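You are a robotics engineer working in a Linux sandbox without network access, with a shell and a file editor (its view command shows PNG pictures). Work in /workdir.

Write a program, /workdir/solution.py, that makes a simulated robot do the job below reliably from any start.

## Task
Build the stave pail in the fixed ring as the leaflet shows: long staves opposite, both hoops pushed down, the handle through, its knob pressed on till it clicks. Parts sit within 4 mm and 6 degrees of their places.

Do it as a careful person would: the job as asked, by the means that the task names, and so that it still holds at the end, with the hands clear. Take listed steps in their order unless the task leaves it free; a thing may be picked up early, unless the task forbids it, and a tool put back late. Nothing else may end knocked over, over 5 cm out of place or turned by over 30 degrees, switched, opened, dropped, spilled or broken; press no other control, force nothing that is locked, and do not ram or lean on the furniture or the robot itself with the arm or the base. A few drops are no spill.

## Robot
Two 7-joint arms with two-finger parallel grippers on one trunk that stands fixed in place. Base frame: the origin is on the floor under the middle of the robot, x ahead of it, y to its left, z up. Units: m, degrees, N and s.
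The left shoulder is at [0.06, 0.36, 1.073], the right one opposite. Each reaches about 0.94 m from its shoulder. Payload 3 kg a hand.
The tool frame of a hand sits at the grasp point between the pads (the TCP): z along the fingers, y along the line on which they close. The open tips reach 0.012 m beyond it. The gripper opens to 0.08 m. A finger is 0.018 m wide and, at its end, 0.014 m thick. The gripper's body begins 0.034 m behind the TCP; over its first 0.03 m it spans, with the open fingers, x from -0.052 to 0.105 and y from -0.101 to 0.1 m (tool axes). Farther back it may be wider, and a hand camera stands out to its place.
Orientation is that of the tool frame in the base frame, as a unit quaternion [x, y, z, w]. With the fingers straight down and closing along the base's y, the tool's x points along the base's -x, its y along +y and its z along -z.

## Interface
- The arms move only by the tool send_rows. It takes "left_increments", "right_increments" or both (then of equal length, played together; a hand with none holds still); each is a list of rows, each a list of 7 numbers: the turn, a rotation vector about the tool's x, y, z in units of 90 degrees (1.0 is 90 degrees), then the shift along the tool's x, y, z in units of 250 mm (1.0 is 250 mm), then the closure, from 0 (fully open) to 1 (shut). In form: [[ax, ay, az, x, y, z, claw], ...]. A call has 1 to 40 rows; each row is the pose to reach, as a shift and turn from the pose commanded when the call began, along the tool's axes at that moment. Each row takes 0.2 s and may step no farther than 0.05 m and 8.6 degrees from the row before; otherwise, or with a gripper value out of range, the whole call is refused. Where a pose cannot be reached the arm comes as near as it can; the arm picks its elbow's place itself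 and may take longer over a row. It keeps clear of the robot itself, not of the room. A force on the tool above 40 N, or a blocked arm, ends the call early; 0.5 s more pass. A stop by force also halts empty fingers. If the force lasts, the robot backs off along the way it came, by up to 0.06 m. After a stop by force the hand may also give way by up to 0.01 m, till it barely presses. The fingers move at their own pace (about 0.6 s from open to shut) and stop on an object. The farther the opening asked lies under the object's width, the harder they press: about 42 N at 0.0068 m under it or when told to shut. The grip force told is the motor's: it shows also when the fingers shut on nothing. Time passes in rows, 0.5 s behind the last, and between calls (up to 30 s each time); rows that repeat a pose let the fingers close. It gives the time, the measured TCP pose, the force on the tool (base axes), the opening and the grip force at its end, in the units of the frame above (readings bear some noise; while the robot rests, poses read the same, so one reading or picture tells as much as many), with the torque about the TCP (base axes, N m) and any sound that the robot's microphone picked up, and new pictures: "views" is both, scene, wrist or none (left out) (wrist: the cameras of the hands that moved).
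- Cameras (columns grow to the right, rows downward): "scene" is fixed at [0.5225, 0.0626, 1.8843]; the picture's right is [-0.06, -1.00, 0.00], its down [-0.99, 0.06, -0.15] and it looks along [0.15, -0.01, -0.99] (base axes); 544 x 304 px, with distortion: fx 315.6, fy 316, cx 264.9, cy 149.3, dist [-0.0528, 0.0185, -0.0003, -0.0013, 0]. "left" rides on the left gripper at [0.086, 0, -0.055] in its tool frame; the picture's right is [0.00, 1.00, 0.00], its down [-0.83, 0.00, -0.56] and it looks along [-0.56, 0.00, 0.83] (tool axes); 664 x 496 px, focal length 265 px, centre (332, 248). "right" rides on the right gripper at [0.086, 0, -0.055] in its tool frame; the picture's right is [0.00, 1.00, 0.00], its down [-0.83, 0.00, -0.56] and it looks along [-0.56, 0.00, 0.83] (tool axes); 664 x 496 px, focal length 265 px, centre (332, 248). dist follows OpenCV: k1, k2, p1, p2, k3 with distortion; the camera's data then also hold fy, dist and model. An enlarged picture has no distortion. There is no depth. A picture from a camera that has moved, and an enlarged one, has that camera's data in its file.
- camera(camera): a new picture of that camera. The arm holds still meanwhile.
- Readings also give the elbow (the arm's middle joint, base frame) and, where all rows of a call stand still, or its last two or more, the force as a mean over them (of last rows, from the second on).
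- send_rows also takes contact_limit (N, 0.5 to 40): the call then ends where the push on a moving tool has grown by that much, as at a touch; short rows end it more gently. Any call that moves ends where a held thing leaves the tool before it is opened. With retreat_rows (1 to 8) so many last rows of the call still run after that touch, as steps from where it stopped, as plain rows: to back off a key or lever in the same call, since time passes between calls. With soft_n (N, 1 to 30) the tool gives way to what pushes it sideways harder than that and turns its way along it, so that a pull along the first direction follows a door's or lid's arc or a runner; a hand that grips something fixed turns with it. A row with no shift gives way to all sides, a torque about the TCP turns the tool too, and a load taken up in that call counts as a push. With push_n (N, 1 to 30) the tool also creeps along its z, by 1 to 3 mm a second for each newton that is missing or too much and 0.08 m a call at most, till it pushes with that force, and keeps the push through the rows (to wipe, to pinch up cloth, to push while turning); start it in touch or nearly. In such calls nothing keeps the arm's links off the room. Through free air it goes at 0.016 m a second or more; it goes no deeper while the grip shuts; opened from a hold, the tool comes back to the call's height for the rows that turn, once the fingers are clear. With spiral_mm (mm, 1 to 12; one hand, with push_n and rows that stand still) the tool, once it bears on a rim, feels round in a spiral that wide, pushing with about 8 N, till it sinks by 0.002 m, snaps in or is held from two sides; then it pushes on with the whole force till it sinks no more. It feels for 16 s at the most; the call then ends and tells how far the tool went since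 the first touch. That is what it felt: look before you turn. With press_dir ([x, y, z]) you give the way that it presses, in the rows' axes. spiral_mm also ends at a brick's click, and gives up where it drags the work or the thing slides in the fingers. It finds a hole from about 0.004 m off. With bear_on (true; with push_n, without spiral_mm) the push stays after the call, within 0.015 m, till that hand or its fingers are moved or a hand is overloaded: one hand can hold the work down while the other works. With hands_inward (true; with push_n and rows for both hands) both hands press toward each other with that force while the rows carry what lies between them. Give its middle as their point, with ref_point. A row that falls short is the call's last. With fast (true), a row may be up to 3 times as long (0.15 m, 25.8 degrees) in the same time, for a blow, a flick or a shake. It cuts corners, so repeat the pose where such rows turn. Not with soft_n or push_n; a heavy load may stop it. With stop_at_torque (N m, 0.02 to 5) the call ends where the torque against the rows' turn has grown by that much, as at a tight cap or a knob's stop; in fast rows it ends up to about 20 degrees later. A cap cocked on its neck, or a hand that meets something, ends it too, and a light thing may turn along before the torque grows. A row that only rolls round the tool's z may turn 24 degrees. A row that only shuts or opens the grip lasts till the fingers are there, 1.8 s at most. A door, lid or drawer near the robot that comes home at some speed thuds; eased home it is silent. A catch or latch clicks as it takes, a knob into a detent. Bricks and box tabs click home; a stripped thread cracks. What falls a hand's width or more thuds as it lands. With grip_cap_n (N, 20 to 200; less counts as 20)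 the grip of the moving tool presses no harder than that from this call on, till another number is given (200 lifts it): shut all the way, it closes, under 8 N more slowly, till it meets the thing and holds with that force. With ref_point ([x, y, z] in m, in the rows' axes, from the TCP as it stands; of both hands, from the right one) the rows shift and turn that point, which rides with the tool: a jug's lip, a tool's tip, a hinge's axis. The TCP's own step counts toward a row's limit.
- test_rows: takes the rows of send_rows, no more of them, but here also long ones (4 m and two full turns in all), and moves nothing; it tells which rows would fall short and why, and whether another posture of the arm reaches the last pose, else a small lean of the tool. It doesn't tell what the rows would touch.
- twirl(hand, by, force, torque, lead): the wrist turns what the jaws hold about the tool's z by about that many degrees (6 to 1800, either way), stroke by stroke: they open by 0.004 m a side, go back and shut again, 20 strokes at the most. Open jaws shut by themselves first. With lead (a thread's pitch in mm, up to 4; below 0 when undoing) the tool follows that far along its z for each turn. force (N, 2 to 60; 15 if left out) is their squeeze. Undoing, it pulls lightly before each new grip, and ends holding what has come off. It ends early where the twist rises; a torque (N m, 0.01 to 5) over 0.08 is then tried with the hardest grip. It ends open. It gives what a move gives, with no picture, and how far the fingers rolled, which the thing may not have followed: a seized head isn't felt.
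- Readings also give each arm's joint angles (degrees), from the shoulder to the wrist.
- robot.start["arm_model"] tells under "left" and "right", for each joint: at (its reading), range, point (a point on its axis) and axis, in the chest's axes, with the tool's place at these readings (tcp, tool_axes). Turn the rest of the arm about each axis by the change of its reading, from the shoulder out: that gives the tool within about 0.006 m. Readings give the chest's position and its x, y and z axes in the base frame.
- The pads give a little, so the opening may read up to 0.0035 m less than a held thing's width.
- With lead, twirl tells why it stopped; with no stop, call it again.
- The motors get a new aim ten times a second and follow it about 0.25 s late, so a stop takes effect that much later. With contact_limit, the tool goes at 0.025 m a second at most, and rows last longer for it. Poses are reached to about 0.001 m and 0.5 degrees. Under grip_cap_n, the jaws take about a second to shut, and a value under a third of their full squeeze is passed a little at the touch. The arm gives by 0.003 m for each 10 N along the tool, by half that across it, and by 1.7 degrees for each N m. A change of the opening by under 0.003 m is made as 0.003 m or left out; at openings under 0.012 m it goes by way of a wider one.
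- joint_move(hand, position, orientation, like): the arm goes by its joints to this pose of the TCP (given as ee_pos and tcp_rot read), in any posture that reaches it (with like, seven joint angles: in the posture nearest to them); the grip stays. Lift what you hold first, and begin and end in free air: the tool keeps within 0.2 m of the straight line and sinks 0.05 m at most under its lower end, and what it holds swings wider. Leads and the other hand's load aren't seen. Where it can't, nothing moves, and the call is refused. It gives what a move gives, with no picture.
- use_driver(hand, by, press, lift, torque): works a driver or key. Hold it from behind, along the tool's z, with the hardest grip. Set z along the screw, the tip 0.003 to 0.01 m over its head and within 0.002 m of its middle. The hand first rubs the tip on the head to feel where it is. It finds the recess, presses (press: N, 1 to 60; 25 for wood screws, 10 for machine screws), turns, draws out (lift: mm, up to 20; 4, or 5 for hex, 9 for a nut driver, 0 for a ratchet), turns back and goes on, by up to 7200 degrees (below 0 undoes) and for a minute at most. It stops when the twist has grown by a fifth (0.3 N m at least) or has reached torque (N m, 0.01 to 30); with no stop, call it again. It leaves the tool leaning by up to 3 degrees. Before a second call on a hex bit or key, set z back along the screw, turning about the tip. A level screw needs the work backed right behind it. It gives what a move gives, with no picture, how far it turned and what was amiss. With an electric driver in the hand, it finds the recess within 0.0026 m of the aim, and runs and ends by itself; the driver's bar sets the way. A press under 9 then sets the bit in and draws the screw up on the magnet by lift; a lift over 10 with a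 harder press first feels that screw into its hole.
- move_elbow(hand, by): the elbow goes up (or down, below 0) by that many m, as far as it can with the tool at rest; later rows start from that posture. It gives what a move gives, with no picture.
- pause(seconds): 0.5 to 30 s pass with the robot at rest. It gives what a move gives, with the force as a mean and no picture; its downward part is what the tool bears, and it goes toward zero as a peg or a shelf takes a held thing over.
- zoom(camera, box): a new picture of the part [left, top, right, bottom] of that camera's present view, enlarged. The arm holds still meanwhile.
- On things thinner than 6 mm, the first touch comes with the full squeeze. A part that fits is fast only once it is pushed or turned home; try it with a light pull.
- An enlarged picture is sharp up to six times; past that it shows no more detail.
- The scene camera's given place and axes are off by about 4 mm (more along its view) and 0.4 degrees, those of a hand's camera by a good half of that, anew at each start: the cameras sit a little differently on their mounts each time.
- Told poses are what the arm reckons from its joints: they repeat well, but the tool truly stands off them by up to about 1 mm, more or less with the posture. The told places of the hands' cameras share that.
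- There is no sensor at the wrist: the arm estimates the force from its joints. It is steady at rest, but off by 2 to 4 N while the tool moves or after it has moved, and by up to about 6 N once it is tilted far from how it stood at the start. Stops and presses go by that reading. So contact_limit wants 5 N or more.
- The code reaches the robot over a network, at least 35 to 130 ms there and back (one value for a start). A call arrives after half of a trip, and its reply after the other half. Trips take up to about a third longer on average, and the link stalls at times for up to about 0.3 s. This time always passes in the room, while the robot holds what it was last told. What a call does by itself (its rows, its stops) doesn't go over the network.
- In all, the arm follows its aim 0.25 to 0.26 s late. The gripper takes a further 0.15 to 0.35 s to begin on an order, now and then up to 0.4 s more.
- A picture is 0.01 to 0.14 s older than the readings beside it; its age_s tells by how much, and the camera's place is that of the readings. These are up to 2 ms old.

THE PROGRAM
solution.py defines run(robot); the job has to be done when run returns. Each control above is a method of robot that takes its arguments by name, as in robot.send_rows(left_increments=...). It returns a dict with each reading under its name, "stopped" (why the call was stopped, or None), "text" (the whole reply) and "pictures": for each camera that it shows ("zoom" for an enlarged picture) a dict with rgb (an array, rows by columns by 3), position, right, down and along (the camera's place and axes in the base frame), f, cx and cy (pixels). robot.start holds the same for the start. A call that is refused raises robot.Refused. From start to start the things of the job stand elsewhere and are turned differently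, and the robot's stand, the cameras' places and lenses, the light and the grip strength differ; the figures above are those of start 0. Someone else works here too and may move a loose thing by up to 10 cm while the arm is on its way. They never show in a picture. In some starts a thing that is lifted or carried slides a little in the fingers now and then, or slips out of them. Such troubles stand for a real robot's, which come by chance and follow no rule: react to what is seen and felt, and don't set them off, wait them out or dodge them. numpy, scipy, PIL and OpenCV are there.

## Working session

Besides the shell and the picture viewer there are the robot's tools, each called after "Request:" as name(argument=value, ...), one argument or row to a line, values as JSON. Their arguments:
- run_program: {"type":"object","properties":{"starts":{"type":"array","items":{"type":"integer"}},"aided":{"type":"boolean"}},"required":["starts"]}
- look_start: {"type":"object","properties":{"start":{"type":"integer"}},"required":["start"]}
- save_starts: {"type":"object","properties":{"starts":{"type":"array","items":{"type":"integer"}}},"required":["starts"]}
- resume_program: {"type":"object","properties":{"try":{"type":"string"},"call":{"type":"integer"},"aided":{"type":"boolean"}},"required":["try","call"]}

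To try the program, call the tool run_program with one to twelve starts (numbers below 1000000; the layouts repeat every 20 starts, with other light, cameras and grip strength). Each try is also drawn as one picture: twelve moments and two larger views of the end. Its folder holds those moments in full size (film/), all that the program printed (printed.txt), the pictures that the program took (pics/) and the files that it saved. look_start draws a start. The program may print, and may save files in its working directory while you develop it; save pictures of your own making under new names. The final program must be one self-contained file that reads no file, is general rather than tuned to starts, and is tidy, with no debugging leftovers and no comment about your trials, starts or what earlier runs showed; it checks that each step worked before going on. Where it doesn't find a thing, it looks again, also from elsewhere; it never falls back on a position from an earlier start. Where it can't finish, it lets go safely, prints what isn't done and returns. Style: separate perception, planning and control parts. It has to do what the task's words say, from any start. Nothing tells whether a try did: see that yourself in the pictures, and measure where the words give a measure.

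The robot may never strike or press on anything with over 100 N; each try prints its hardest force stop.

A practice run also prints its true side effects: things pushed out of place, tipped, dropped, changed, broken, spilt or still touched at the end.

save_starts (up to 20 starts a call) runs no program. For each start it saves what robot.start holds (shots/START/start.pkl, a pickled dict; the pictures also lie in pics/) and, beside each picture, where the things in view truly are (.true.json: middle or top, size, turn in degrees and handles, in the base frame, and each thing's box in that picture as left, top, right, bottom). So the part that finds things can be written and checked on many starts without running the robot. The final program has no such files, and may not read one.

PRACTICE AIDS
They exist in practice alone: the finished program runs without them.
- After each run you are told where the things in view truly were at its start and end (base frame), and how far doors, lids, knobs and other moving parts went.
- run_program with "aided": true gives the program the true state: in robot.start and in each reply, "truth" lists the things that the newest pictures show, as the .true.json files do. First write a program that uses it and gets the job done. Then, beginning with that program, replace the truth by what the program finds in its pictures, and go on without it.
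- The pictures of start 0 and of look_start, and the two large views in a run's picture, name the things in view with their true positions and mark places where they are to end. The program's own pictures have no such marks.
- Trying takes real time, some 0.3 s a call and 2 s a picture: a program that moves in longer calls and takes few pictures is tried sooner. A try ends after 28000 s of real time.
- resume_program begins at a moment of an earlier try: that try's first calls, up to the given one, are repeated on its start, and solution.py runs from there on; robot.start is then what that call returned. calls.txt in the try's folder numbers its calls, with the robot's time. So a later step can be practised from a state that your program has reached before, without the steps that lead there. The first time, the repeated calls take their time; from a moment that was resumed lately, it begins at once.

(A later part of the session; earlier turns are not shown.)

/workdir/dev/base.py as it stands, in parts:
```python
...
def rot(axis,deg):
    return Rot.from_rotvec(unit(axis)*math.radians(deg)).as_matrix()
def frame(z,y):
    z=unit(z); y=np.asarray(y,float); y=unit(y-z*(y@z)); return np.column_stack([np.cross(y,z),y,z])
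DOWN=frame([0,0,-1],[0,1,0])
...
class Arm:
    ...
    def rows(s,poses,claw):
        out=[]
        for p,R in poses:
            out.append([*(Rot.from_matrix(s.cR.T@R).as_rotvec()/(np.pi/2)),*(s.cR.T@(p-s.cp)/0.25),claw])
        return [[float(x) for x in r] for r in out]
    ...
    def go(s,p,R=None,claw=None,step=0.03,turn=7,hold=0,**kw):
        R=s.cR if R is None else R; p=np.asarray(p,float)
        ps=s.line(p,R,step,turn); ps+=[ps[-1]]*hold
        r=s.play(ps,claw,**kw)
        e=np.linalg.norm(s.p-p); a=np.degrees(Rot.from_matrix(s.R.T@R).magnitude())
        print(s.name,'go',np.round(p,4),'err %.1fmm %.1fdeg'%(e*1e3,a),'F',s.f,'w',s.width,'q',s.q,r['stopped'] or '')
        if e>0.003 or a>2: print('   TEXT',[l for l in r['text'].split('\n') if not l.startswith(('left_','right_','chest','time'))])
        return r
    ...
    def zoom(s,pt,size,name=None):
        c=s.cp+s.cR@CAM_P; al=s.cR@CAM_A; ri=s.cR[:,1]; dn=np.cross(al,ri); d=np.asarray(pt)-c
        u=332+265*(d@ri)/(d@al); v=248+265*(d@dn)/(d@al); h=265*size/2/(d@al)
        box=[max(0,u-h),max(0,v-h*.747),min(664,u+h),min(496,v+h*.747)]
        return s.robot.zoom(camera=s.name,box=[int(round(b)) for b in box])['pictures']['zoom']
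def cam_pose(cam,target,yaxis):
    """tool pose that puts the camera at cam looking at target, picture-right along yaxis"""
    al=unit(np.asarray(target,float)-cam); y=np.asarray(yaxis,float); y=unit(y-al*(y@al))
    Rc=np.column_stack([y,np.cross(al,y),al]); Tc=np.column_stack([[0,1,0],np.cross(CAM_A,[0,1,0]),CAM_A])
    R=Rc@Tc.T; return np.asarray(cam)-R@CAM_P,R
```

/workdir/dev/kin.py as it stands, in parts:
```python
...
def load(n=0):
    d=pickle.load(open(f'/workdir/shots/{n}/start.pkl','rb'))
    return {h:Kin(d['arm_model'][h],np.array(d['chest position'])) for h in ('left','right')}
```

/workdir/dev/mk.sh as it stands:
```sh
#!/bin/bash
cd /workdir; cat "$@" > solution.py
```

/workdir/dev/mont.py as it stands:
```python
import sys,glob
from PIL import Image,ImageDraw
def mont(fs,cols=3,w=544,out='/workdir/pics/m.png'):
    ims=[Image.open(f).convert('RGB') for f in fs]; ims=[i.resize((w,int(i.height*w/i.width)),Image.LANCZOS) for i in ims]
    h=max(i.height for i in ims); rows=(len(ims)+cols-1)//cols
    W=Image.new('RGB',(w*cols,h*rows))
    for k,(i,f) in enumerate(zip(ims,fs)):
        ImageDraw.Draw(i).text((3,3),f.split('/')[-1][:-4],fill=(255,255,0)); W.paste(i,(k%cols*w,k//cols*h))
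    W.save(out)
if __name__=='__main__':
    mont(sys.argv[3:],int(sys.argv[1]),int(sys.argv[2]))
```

View /workdir/pics/m1.png

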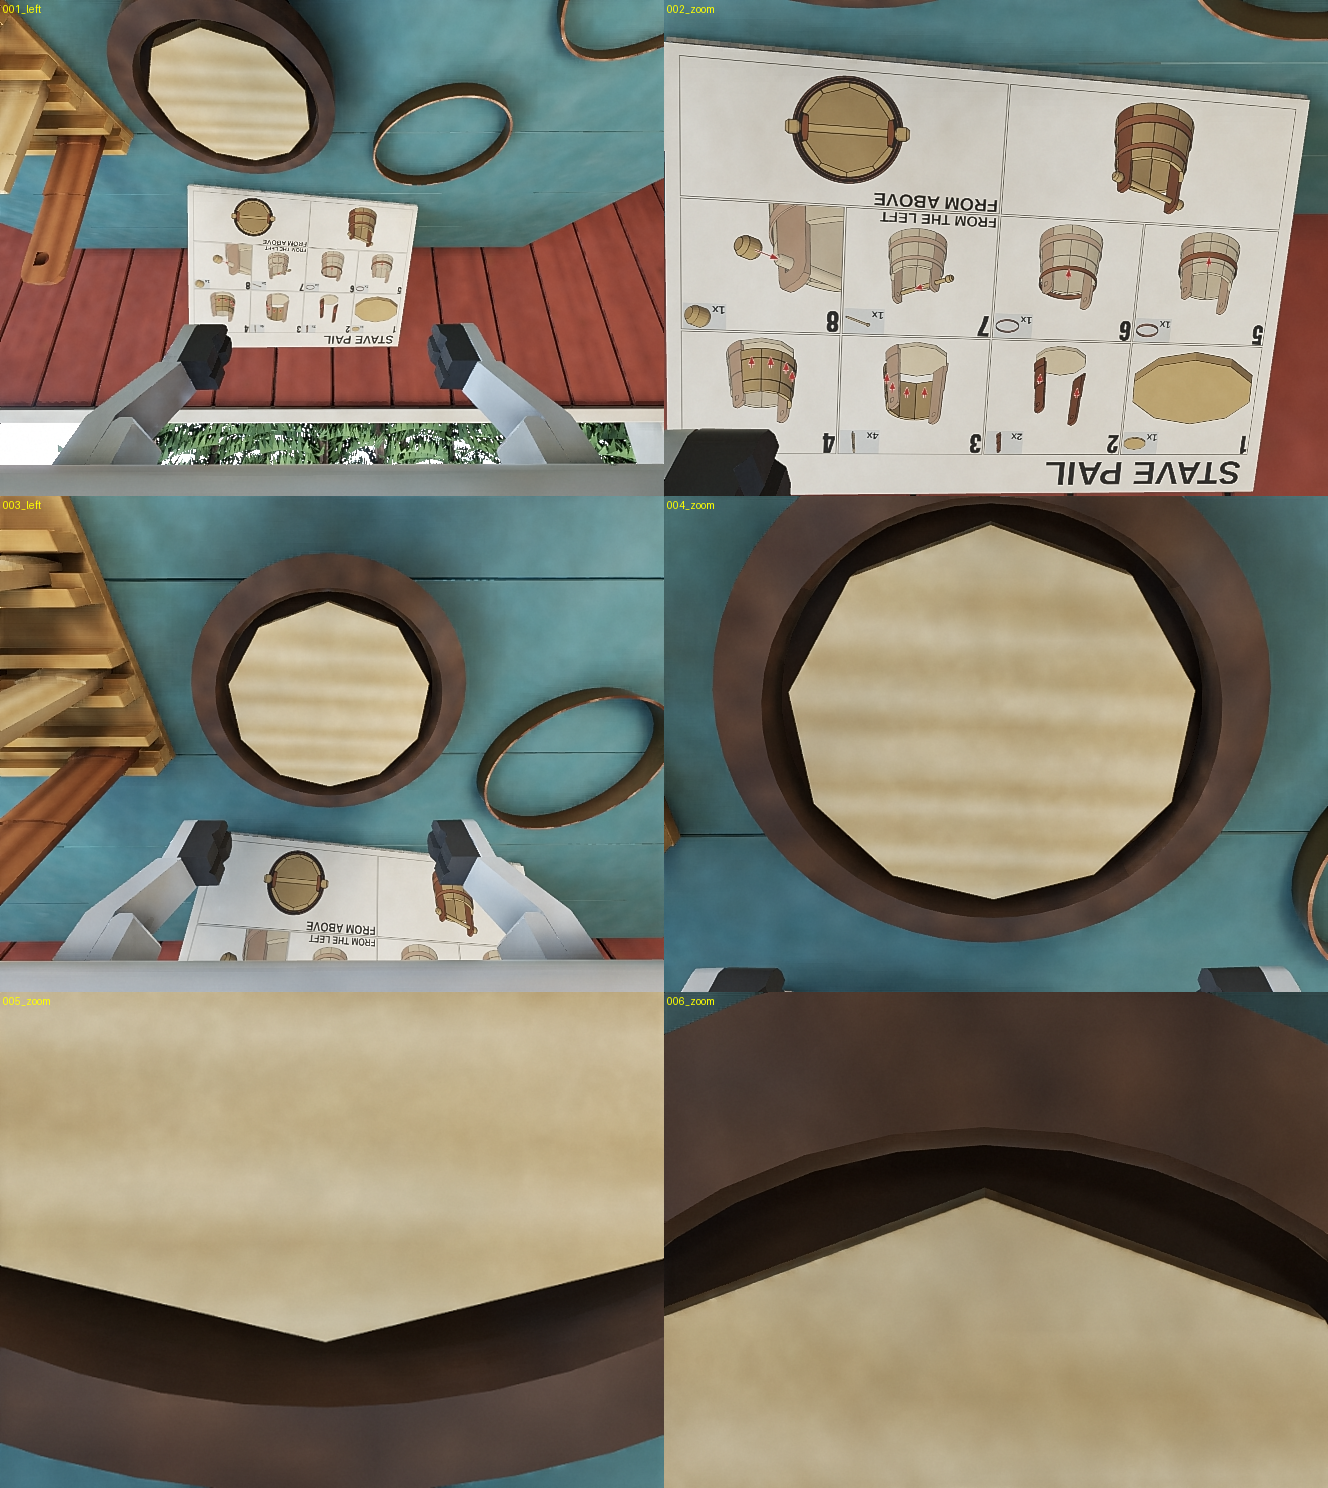

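View /workdir/pics/m.png

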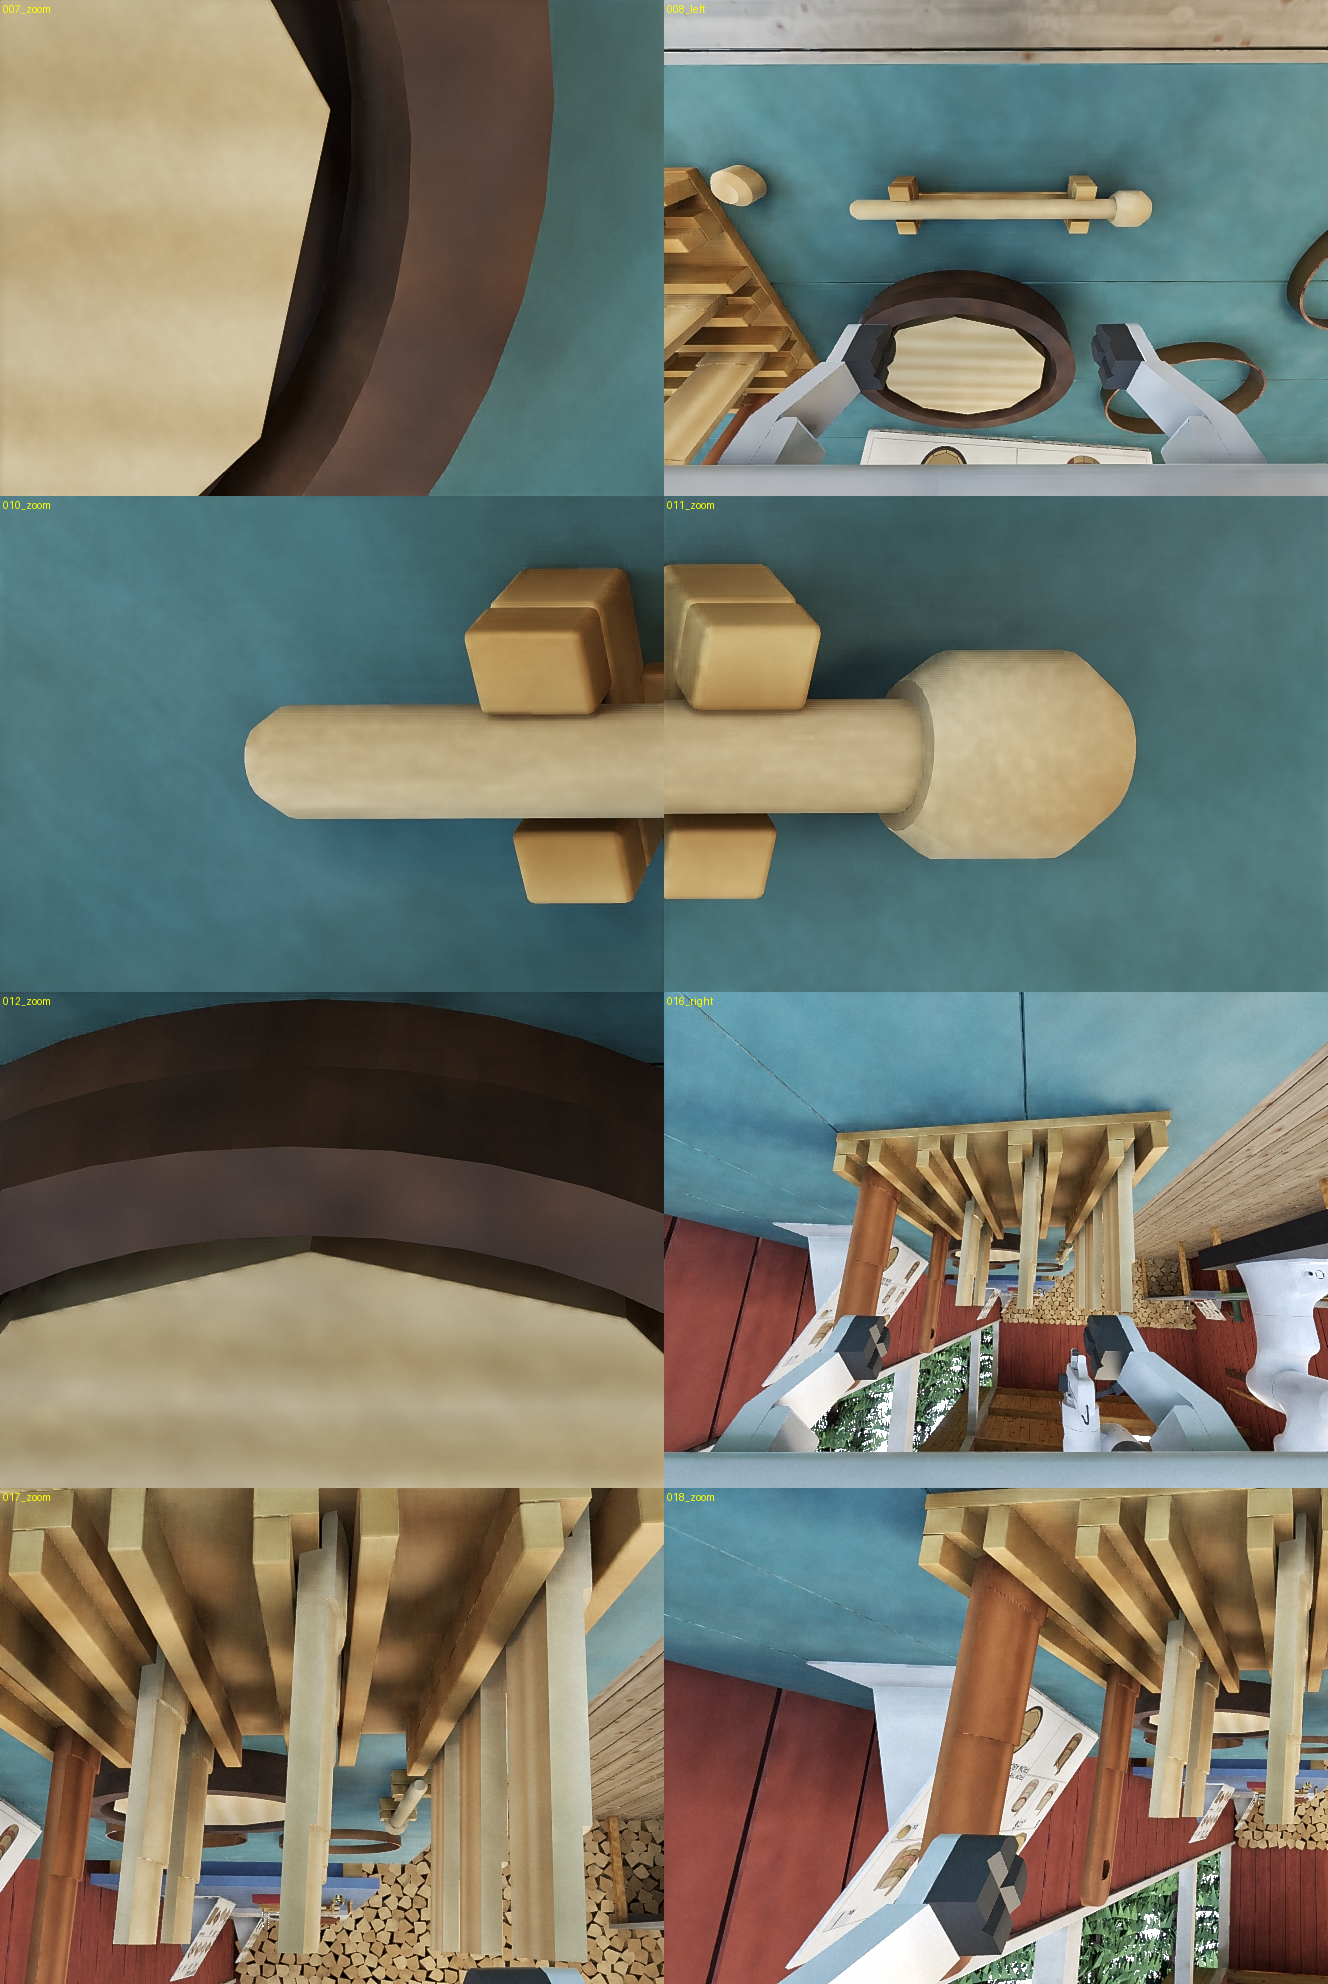

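```bash
cd /workdir; cat > dev/t1.py <<'E'
def run(robot):
    L=Arm(robot,'left'); A=Arm(robot,'right')
    p,R=cam_pose([0.55,0.15,1.0],[0.55,-0.1,1.0],[-1,0,0])
    L.go([0.55,0.25,1.05],DOWN)
    L.go(p,R)
    G=frame([-0.07,0,-1],[1,0,0])
    A.go([0.55,-0.1,1.0],G); L.zoom([0.55,-0.1,1.03],0.24)
    A.go([0.55,-0.1,1.0],DOWN,claw=0.7,hold=3); L.zoom([0.55,-0.1,1.0],0.08)
    A.go([0.55,-0.06,1.0],rot([0,0,1],40)@DOWN,claw=0.4,hold=3); L.zoom([0.55,-0.06,1.0],0.08)
    A.go([0.653,-0.263,0.95],G,claw=0.6)
    A.go([0.653,-0.263,0.858],G,views='wrist')
    A.go(A.cp,claw=1,views='wrist')
    A.go([0.653,-0.263,1.0],G)
    A.go([0.55,-0.1,1.05],G); L.zoom([0.545,-0.1,1.0],0.2); L.zoom([0.545,-0.1,0.96],0.07); L.zoom([0.545,-0.1,1.0],0.07); L.zoom([0.545,-0.1,1.05],0.07)
    A.go([0.55,-0.1,1.05],rot([0,0,1],90)@G); L.zoom([0.55,-0.1,1.0],0.2);L.zoom([0.55,-0.1,0.96],0.08)
    A.go([0.55,-0.1,1.05],G)
    A.go([0.55,-0.1,1.05],rot([0,0,1],-90)@G); L.zoom([0.55,-0.1,1.0],0.2);L.zoom([0.55,-0.1,0.96],0.08)
    A.go([0.55,-0.15,1.0],G)
    A.go([0.55,-0.15,1.0],rot([1,0,0],90)@G); L.zoom([0.545,-0.04,1.0],0.08)
E
dev/mk.sh dev/base.py dev/t1.py; python3 -c "
import sys; sys.path.insert(0,'dev')
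from base import *; from kin import *
K=load()
p,R=cam_pose([0.55,0.15,1.0],[0.55,-0.1,1.0],[-1,0,0]);print(p,R,K['left'].ik(p,R,K['left'].at))
p,R=cam_pose([0.55,0.15,1.0],[0.55,-0.1,1.0],[1,0,0]);print(p,R,K['left'].ik(p,R,K['left'].at))
for s in (1,-1):
  G=frame([-0.07,0,-1],[s,0,0]); print(G,K['right'].ik([0.653,-0.263,0.858],G,K['right'].at))
"
```

```text
[0.55       0.05618353 0.95975737] [[ 0.         -1.          0.        ]
 [ 0.56183397  0.         -0.82725002]
 [ 0.82725002  0.          0.56183397]] (array([-10.34747836,  44.90658792,  21.45312855, 119.55267718,
       100.31712777, 106.97272935,  16.94056437]), np.float64(6.145891753621098e-07))
[0.55       0.05618353 1.04024263] [[ 0.          1.          0.        ]
 [ 0.56183397  0.         -0.82725002]
 [-0.82725002  0.         -0.56183397]] (array([  13.1765151 ,    3.10043264,    7.72028038,  128.29285208,
         73.2786332 ,   53.39025662, -119.38573674]), np.float64(3.6610945503521526e-07))
[[ 0.          0.99755897 -0.06982913]
 [ 1.          0.          0.        ]
 [ 0.         -0.06982913 -0.99755897]] (array([ 12.3636634 ,  27.66377745,  -3.32223484, 112.93901415,
         3.18736667,  43.43190435,  96.97673274]), np.float64(8.194471166720934e-06))
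[[-0.         -0.99755897 -0.06982913]
 [-1.          0.          0.        ]
 [ 0.          0.06982913 -0.99755897]] (array([ -1.78361069,  28.15672152,  11.3845664 , 112.86201522,
        -6.89998788,  43.63985316, -76.35652427]), np.float64(4.169173938778314e-05))
```

```bash
cd /workdir; sed -i 's/cam_pose(\[0.55,0.15,1.0\],\[0.55,-0.1,1.0\],\[-1,0,0\])/cam_pose([0.55,0.18,1.0],[0.55,-0.1,1.0],[1,0,0])/; s/G=frame(\[-0.07,0,-1\],\[1,0,0\])/G=frame([-0.07,0,-1],[-1,0,0])/' dev/t1.py; dev/mk.sh dev/base.py dev/t1.py
```

```text
(no output)
```

Request:
run_program(
  starts=[16],
)

```text
start 16: the program ran to its end; ended at 40 s after 27 calls; force stops 0; side effects: pail stave7 is still touched; picture: runs/005_start16/film.png
truly, at the start (base frame, m): long stave middle [0.854, -0.263, 0.843], turned -180.0 degrees; short stave middle [0.785, -0.18, 0.81], turned -180.0 degrees; short stave middle [0.785, -0.097, 0.81], turned -180.0 degrees; short stave middle [0.717, -0.263, 0.81], turned -180.0 degrees; short stave middle [0.717, -0.18, 0.81], turned -180.0 degrees; long stave middle [0.854, -0.097, 0.843], turned -180.0 degrees; short stave middle [0.717, -0.097, 0.81], turned -180.0 degrees; short stave middle [0.649, -0.263, 0.81], turned -180.0 degrees; short stave middle [0.649, -0.18, 0.81], turned -180.0 degrees; short stave middle [0.649, -0.097, 0.81], turned -180.0 degrees; broad hoop middle [0.883, 0.339, 0.749], turned -89.0 degrees; narrow hoop middle [0.692, 0.448, 0.746], turned -91.0 degrees; pail handle middle [0.644, 0.134, 0.758], turned 0.0 degrees; handle knob middle [0.632, -0.026, 0.75], turned 18.0 degrees; pail bottom middle [0.81, 0.1, 0.761], turned -90.0 degrees
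truly, at the end (base frame, m): long stave middle [0.854, -0.263, 0.843], turned -180.0 degrees; short stave middle [0.785, -0.18, 0.81], turned -180.0 degrees; short stave middle [0.785, -0.097, 0.81], turned -180.0 degrees; short stave middle [0.717, -0.263, 0.81], turned -180.0 degrees; short stave middle [0.717, -0.18, 0.81], turned -180.0 degrees; long stave middle [0.854, -0.097, 0.843], turned -180.0 degrees; short stave middle [0.717, -0.097, 0.81], turned -180.0 degrees; short stave middle [0.545, -0.103, 1.001], turned -179.0 degrees; short stave middle [0.649, -0.18, 0.81], turned -180.0 degrees; short stave middle [0.649, -0.097, 0.81], turned -180.0 degrees; broad hoop middle [0.883, 0.339, 0.749], turned -89.0 degrees; narrow hoop middle [0.692, 0.448, 0.746], turned -91.0 degrees; pail handle middle [0.644, 0.134, 0.758], turned 0.0 degrees; handle knob middle [0.632, -0.026, 0.75], turned 18.0 degrees; pail bottom middle [0.81, 0.1, 0.761], turned -90.0 degrees
left go [0.55 0.25 1.05] err 0.8mm 0.2deg F [0.4 0.3 0.3] w 0.08 q [ 1.440e+01 -6.400e+00 -1.700e+00  1.292e+02 -1.000e-01  5.720e+01
  1.260e+01] 
left go [0.55   0.0862 1.0402] err 1.0mm 0.3deg F [-1.4  1.5  1. ] w 0.08 q [  30.3    1.6  -13.3  129.9   72.3   56.7 -121.1] 
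right go [ 0.55 -0.1   1.  ] err 0.1mm 0.3deg F [-0.8 -0.3  0.5] w 0.08 q [ 17.2   7.5  10.6 119.4   0.2  56.7 -62.4] 
right go [ 0.55 -0.1   1.  ] err 0.7mm 0.2deg F [ 0.   0.3 -0.1] w 0.0238 q [ 21.5   5.7   6.5 122.6  -1.   51.6  28.6] 
right go [ 0.55 -0.06  1.  ] err 0.1mm 0.4deg F [0.1 0.1 0.5] w 0.0476 q [ 21.4   9.1  10.4 118.2  -2.2  52.9  -6.7] 
right go [ 0.653 -0.263  0.95 ] err 0.4mm 0.3deg F [0.3 1.2 1.3] w 0.0316 q [  2.8  18.8   6.7 111.2  -1.6  53.9 -80. ] 
right go [ 0.653 -0.263  0.858] err 0.7mm 0.2deg F [0.5 0.5 0.7] w 0.0316 q [  3.1  27.6   6.2 113.1  -3.1  43.2 -78.9] 
right go [ 0.653 -0.263  0.858] err 0.6mm 0.2deg F [-0.2  0.4  0.7] w 0.0101 q [  3.1  27.7   6.2 113.1  -3.2  43.1 -78.9] 
right go [ 0.653 -0.263  1.   ] err 0.2mm 0.2deg F [ 0.   0.5 -1. ] w 0.0101 q [  2.1  15.1   7.5 108.7  -1.4  60.2 -79.8] 
right go [ 0.55 -0.1   1.05] err 0.8mm 0.2deg F [-0.1 -0.3  0.3] w 0.0101 q [ 11.9   4.4  15.8 115.7   0.8  63.8 -62.6] 
right go [ 0.55 -0.1   1.05] err 0.3mm 0.3deg F [-0.2 -0.1  0.2] w 0.0101 q [  10.2    3.6   19.1  117.    -5.4   61.7 -148. ] 
right go [ 0.55 -0.1   1.05] err 0.5mm 0.4deg F [ 0.1 -0.6 -0.2] w 0.0101 q [ 12.    4.5  15.8 115.6   0.6  63.9 -62.8] 
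right go [ 0.55 -0.1   1.05] err 0.9mm 0.4deg F [-0.6  0.1  0.9] w 0.0101 q [ 13.5   1.6  13.5 120.3   3.9  56.6  24.5] 
right go [ 0.55 -0.15  1.  ] err 0.5mm 0.5deg F [-0.4  0.1  0.1] w 0.0101 q [  9.6   4.   13.3 124.    0.9  55.5 -67.4] 
right go [ 0.55 -0.15  1.  ] err 0.8mm 0.0deg F [-2.7 -4.8 -2. ] w 0.0101 q [  -7.9   18.     8.3  128.6   85.2   90.1 -146.5]
```

```bash
cd /workdir; ls runs/005_start16/pics/*.png | xargs -n1 basename | tr '\n' ' '; python3 dev/mont.py 3 560 $(ls runs/005_start16/pics/*.png | tail -n 14 | grep zoom)
```

```text
000_left.png 000_right.png 000_scene.png 005_zoom.png 007_zoom.png 010_zoom.png 012_right.png 013_right.png 017_zoom.png 018_zoom.png 019_zoom.png 020_zoom.png 023_zoom.png 024_zoom.png 028_zoom.png 029_zoom.png 033_zoom.png 
```

View /workdir/pics/m.png

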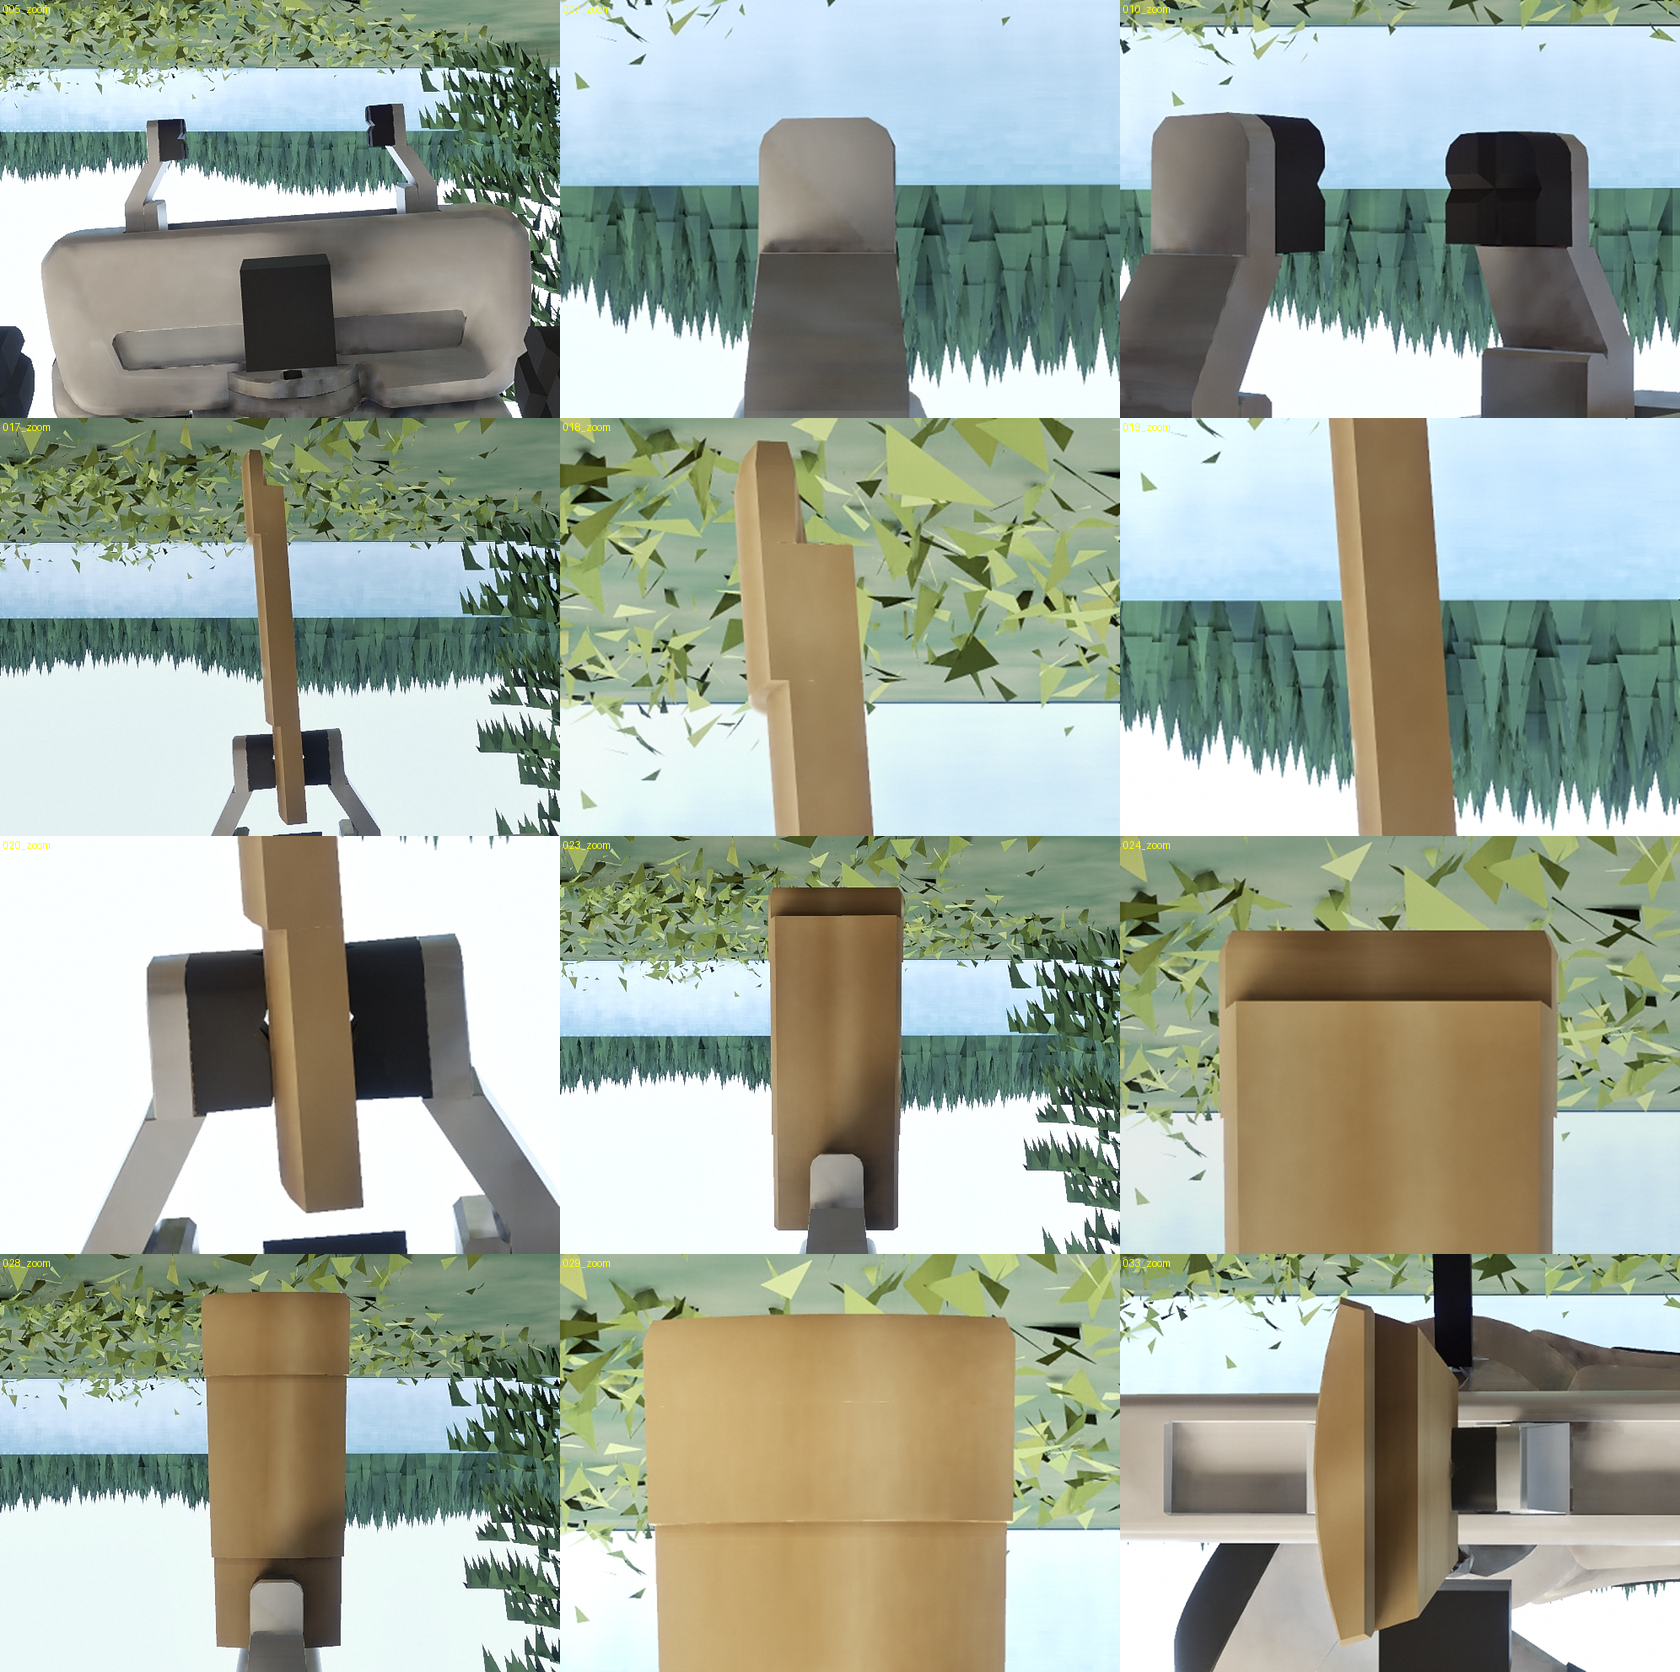

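```bash
cd /workdir; cat > dev/geo.py <<'E'
import json,numpy as np
from PIL import Image
def pic(f):
    d=json.load(open(f.replace('.png','.json'))); d={k:(np.array(v) if isinstance(v,list) else v) for k,v in d.items()}; d['rgb']=np.array(Image.open(f).convert('RGB')); return d
def ray(c,u,v): return c['along']+c['right']*(u-c['cx'])/c['f']+c['down']*(v-c['cy'])/c['f']
def hit(c,u,v,axis,val):
    d=ray(c,u,v); return c['position']+d*(val-c['position'][axis])/d[axis]
E
python3 -c "
import sys; sys.path.insert(0,'dev')
from geo import *
np.set_printoptions(precision=1,suppress=True)
k=664/560
def M(f,col,row,pts,axis,val):
    c=pic('runs/005_start16/pics/%s_zoom.png'%f)
    for n,(u,v) in pts.items(): print(f,n,hit(c,(u-col*560)*k,(v-row*418)*k,axis,val)*1e3)
M('018',1,1,dict(tip_out=(757,441),tip_in=(787,443),cham_in=(795,455),reb_in=(799,544),reb_edge=(853,545),ledge_o=(766,680),ledge_i=(786,680),inner_b=(873,835),edge_b=(802,835)),1,-0.1+0.0235)
M('018',1,1,dict(sil_top=(736,490),sil_led=(749,690),sil_led2=(767,712),sil_b=(773,835)),1,-0.1)
M('020',0,2,dict(inner_t=(338,836),inner_top=(363,1207),edge_top=(305,1212),ledge_o=(267,928),ledge_i=(283,928)),1,-0.1+0.021)
M('020',0,2,dict(sil=(238,836),sil_l=(243,915),sil_l2=(262,926),sil_top=(283,1190)),1,-0.1)
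M('020',0,2,dict(padtipL=(186,955),padbaseL=(195,1116),fingoutL=(147,970),padtipR=(422,937),padbaseR=(431,1097),fingoutR=(461,945)),1,-0.1+0.009)
M('023',1,2,dict(a=(770,893),b=(904,893),c=(776,916),d=(896,916),e=(779,1229),f=(894,1229),g=(775,1227),h=(898,1227),tip=(836,887),fing=(836,1154)),1,-0.1)
M('028',0,3,dict(a=(202,1300),b=(350,1300),l1a=(204,1374),l1b=(349,1374),l1c=(207,1378),l1d=(346,1378),l2a=(211,1556),l2b=(344,1556),ta=(217,1646),tb=(341,1646)),1,-0.1)
M('033',2,3,dict(a=(1341,1300),b=(1342,1644),mid=(1314,1470),q=(1321,1385),tin=(1364,1470),tin2=(1374,1470)),1,-0.15+0.110)
M('033',2,3,dict(r1=(1417,1324),r2=(1417,1618),r0=(1374,1316)),1,-0.15+0.098)
M('007',1,0,dict(a=(759,150),b=(896,150),tip=(828,118),base=(828,252)),1,-0.1+0.012+0.014)
"

```

```text
018 tip_out [535.5 -76.5 943.1]
018 tip_in [539.  -76.5 943.4]
018 cham_in [539.9 -76.5 944.8]
018 reb_in [540.3 -76.5 955. ]
018 reb_edge [546.5 -76.5 955.1]
018 ledge_o [536.5 -76.5 970.7]
018 ledge_i [538.8 -76.5 970.7]
018 inner_b [548.8 -76.5 988.6]
018 edge_b [540.6 -76.5 988.5]
018 sil_top [ 531.5 -100.   944. ]
018 sil_led [ 533.1 -100.   969.2]
018 sil_led2 [ 535.4 -100.   972. ]
018 sil_b [ 536.1 -100.   987.5]
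020 inner_t [ 551.5  -79.  1023.6]
020 inner_top [ 554.2  -79.  1066.2]
020 edge_top [ 547.6  -79.  1066.8]
020 ledge_o [ 543.3  -79.  1034.1]
020 ledge_i [ 545.1  -79.  1034.1]
020 sil [ 539.2 -100.  1025.4]
020 sil_l [ 539.8 -100.  1035.2]
020 sil_l2 [ 542.2 -100.  1036.6]
020 sil_top [ 544.7 -100.  1069.4]
020 padtipL [ 533.3  -91.  1038.9]
020 padbaseL [ 534.3  -91.  1058.3]
020 fingoutL [ 528.6  -91.  1040.7]
020 padtipR [ 561.6  -91.  1036.8]
020 padbaseR [ 562.7  -91.  1056.1]
020 fingoutR [ 566.3  -91.  1037.8]
023 a [ 524.9 -100.   946.9]
023 b [ 572.8 -100.   947. ]
023 c [ 527.1 -100.   955.1]
023 d [ 569.9 -100.   955.2]
023 e [ 527.8 -100.  1067. ]
023 f [ 569.  -100.  1067.1]
023 g [ 526.4 -100.  1066.3]
023 h [ 570.4 -100.  1066.4]
023 tip [ 548.5 -100.   944.8]
023 fing [ 548.3 -100.  1040.2]
028 a [ 522. -100.  943.]
028 b [ 574.8 -100.   943.2]
028 l1a [ 522.6 -100.   969.4]
028 l1b [ 574.4 -100.   969.6]
028 l1c [ 523.7 -100.   970.9]
028 l1d [ 573.3 -100.   971. ]
028 l2a [ 524.9 -100.  1034.5]
028 l2b [ 572.5 -100.  1034.6]
028 ta [ 527.  -100.  1066.7]
028 tb [ 571.3 -100.  1066.8]
033 a [536.5 -40.  977.9]
033 b [ 536.5  -40.  1026.8]
033 mid [ 532.6  -40.  1002.1]
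033 q [533.6 -40.  990. ]
033 tin [ 539.7  -40.  1002.1]
033 tin2 [ 541.1  -40.  1002.1]
033 r1 [547.2 -52.  980.3]
033 r2 [ 547.   -52.  1024.4]
033 r0 [540.7 -52.  979.1]
007 a [539.4 -74.  994. ]
007 b [557.2 -74.  994. ]
007 tip [548.4 -74.  989.9]
007 base [ 548.3  -74.  1007.2]
```

```bash
cd /workdir; cat > dev/t1.py <<'E'
def run(robot):
    L=Arm(robot,'left'); A=Arm(robot,'right')
    # reach tests
    for x in (0.82,0.83,0.835,0.84,0.85):
        r=robot.test_rows(left_increments=L.rows([(np.array([x,0.1,0.87]),DOWN)],0)); print(x,r['text'][:400],[k for k in r if k not in robot.start])
    L.go([0.72,0.42,0.85],DOWN,views='wrist'); L.zoom([0.692,0.448,0.745],0.24);L.zoom([0.62,0.448,0.745],0.05); L.zoom([0.77,0.448,0.745],0.05); L.zoom([0.80,0.339,0.745],0.07)
    p,R=cam_pose([0.55,0.22,1.0],[0.55,-0.1,1.0],[1,0,0])
    L.go([0.55,0.3,1.05],DOWN)
    L.go(p,R)
    A.go([0.55,-0.2,0.93],DOWN); L.zoom([0.55,-0.2,1.05],0.45); L.zoom([0.53,-0.2,0.98],0.22)
    G=rot([0,1,0],-40)@DOWN
    g=np.array([0.859,-0.263,0.91])
    A.go(g-0.08*G[:,2],G,views='wrist')
    A.go(g,G,views='wrist')
    A.go(A.cp,claw=1,views='wrist')
    A.go(g+[0,0,0.05],G); A.go([0.75,-0.263,1.08],G)
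    c=np.array([0.55,-0.12,1.07])
    A.go(c,G); L.zoom([0.55,-0.12,1.0],0.3); L.zoom([0.55,-0.12,1.06],0.1)
    A.go(c,rot([0,0,1],80)@G); L.zoom([0.55,-0.12,1.0],0.3);L.zoom([0.55,-0.12,1.07],0.08)
E
dev/mk.sh dev/base.py dev/t1.py
```

```text
(no output)
```

Request:
run_program(
  starts=[16],
)

```text
start 16: the program ran to its end; ended at 27 s after 26 calls; force stops 0; side effects: pail stave0 is still touched; picture: runs/006_start16/film.png
truly, at the start (base frame, m): long stave middle [0.854, -0.263, 0.843], turned -180.0 degrees; short stave middle [0.785, -0.18, 0.81], turned -180.0 degrees; short stave middle [0.785, -0.097, 0.81], turned -180.0 degrees; short stave middle [0.717, -0.263, 0.81], turned -180.0 degrees; short stave middle [0.717, -0.18, 0.81], turned -180.0 degrees; long stave middle [0.854, -0.097, 0.843], turned -180.0 degrees; short stave middle [0.717, -0.097, 0.81], turned -180.0 degrees; short stave middle [0.649, -0.263, 0.81], turned -180.0 degrees; short stave middle [0.649, -0.18, 0.81], turned -180.0 degrees; short stave middle [0.649, -0.097, 0.81], turned -180.0 degrees; broad hoop middle [0.883, 0.339, 0.749], turned -89.0 degrees; narrow hoop middle [0.692, 0.448, 0.746], turned -91.0 degrees; pail handle middle [0.644, 0.134, 0.758], turned 0.0 degrees; handle knob middle [0.632, -0.026, 0.75], turned 18.0 degrees; pail bottom middle [0.81, 0.1, 0.761], turned -90.0 degrees
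truly, at the end (base frame, m): long stave middle [0.549, -0.124, 1.003], turned -100.0 degrees; short stave middle [0.785, -0.18, 0.81], turned -180.0 degrees; short stave middle [0.785, -0.097, 0.81], turned -180.0 degrees; short stave middle [0.717, -0.263, 0.81], turned -180.0 degrees; short stave middle [0.717, -0.18, 0.81], turned -180.0 degrees; long stave middle [0.854, -0.097, 0.843], turned -180.0 degrees; short stave middle [0.717, -0.097, 0.81], turned -180.0 degrees; short stave middle [0.649, -0.18, 0.81], turned -180.0 degrees; short stave middle [0.649, -0.097, 0.81], turned -180.0 degrees; broad hoop middle [0.883, 0.339, 0.749], turned -89.0 degrees; narrow hoop middle [0.692, 0.448, 0.746], turned -91.0 degrees; pail handle middle [0.644, 0.134, 0.758], turned 0.0 degrees; handle knob middle [0.632, -0.026, 0.75], turned 18.0 degrees; pail bottom middle [0.81, 0.1, 0.761], turned -90.0 degrees
0.82 every row is in reach ['every row is in reach']
0.83 left hand would fall short: row 1 (row 1: the arm is stretched; short by 0.006 m and 0.0 degrees; no clear posture reaches the last pose from here; it does with the tool turned by [0.0, -30.0, 0.0] degrees about the base axes) ['left hand would fall short']
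0.835 left hand would fall short: row 1 (row 1: the arm is stretched; short by 0.011 m and 0.0 degrees; no clear posture reaches the last pose from here; it does with the tool turned by [0.0, -30.0, 0.0] degrees about the base axes) ['left hand would fall short']
0.84 left hand would fall short: row 1 (row 1: the arm is stretched; short by 0.016 m and 0.0 degrees; no clear posture reaches the last pose from here; it does with the tool turned by [0.0, -30.0, 0.0] degrees about the base axes) ['left hand would fall short']
0.85 left hand would fall short: row 1 (row 1: the arm is stretched; short by 0.026 m and 0.0 degrees; no clear posture reaches the last pose from here; it does with the tool turned by [0.0, -30.0, 0.0] degrees about the base axes) ['left hand would fall short']
left go [0.72 0.42 0.85] err 0.5mm 0.1deg F [-0.1  1.   0.9] w 0.08 q [ -0.7  36.   -5.1 100.9   4.5  43.3  -8.1] 
left go [0.55 0.3  1.05] err 0.5mm 0.2deg F [1.6 1.  0.4] w 0.08 q [  8.8  -8.   -1.7 131.   -0.4  56.8   7.3] 
left go [0.55   0.1262 1.0402] err 0.7mm 0.3deg F [-1.8  1.4  0.4] w 0.08 q [ 2.750e+01  1.000e-01 -1.550e+01  1.315e+02  6.930e+01  6.010e+01
 -1.225e+02] 
right go [ 0.55 -0.2   0.93] err 0.7mm 0.1deg F [0.3 0.4 0.5] w 0.08 q [  9.8   6.4   8.3 133.5  -1.5  40.2  19.1] 
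right go [ 0.8076 -0.263   0.9713] err 1.0mm 0.1deg F [-0.6 -1.4  1.3] w 0.08 q [ 11.4  31.   -6.4 105.7 -20.    4.   26.6] 
right go [ 0.859 -0.263  0.91 ] err 0.4mm 0.3deg F [ 0.1 -2.6  2.7] w 0.08 q [  9.4  45.2  -4.8  91.1 -18.2   4.3  25.1] 
right go [ 0.859 -0.263  0.91 ] err 0.6mm 0.3deg F [ 0.3 -2.7  2.3] w 0.0437 q [  9.4  45.2  -4.9  91.1 -18.2   4.2  25.1] 
right go [ 0.859 -0.263  0.96 ] err 0.7mm 0.3deg F [-0.3 -2.4  1.5] w 0.0437 q [  8.   40.   -2.7  92.  -17.5   8.7  23.2] 
right go [ 0.75  -0.263  1.08 ] err 0.8mm 0.3deg F [-0.1 -1.4  1. ] w 0.0437 q [ 10.5  12.4  -3.8 116.6 -19.   12.   24.5] 
right go [ 0.55 -0.12  1.07] err 1.0mm 0.3deg F [ 0.3 -2.8  1.7] w 0.0437 q [ 24.3 -10.2   0.8 141.  -53.6  19.8  71.8] 
right go [ 0.55 -0.12  1.07] err 0.7mm 0.4deg F [-1.6 -2.4  1.8] w 0.0437 q [100.6 -36.5 -77.4 136.9  -2.6  30.1 -58.7]
```

```bash
cd /workdir; python3 dev/mont.py 3 560 $(ls runs/006_start16/pics/*.png | grep zoom) $(ls runs/006_start16/pics/*right.png | tail -n 2)
```

```text
(no output)
```

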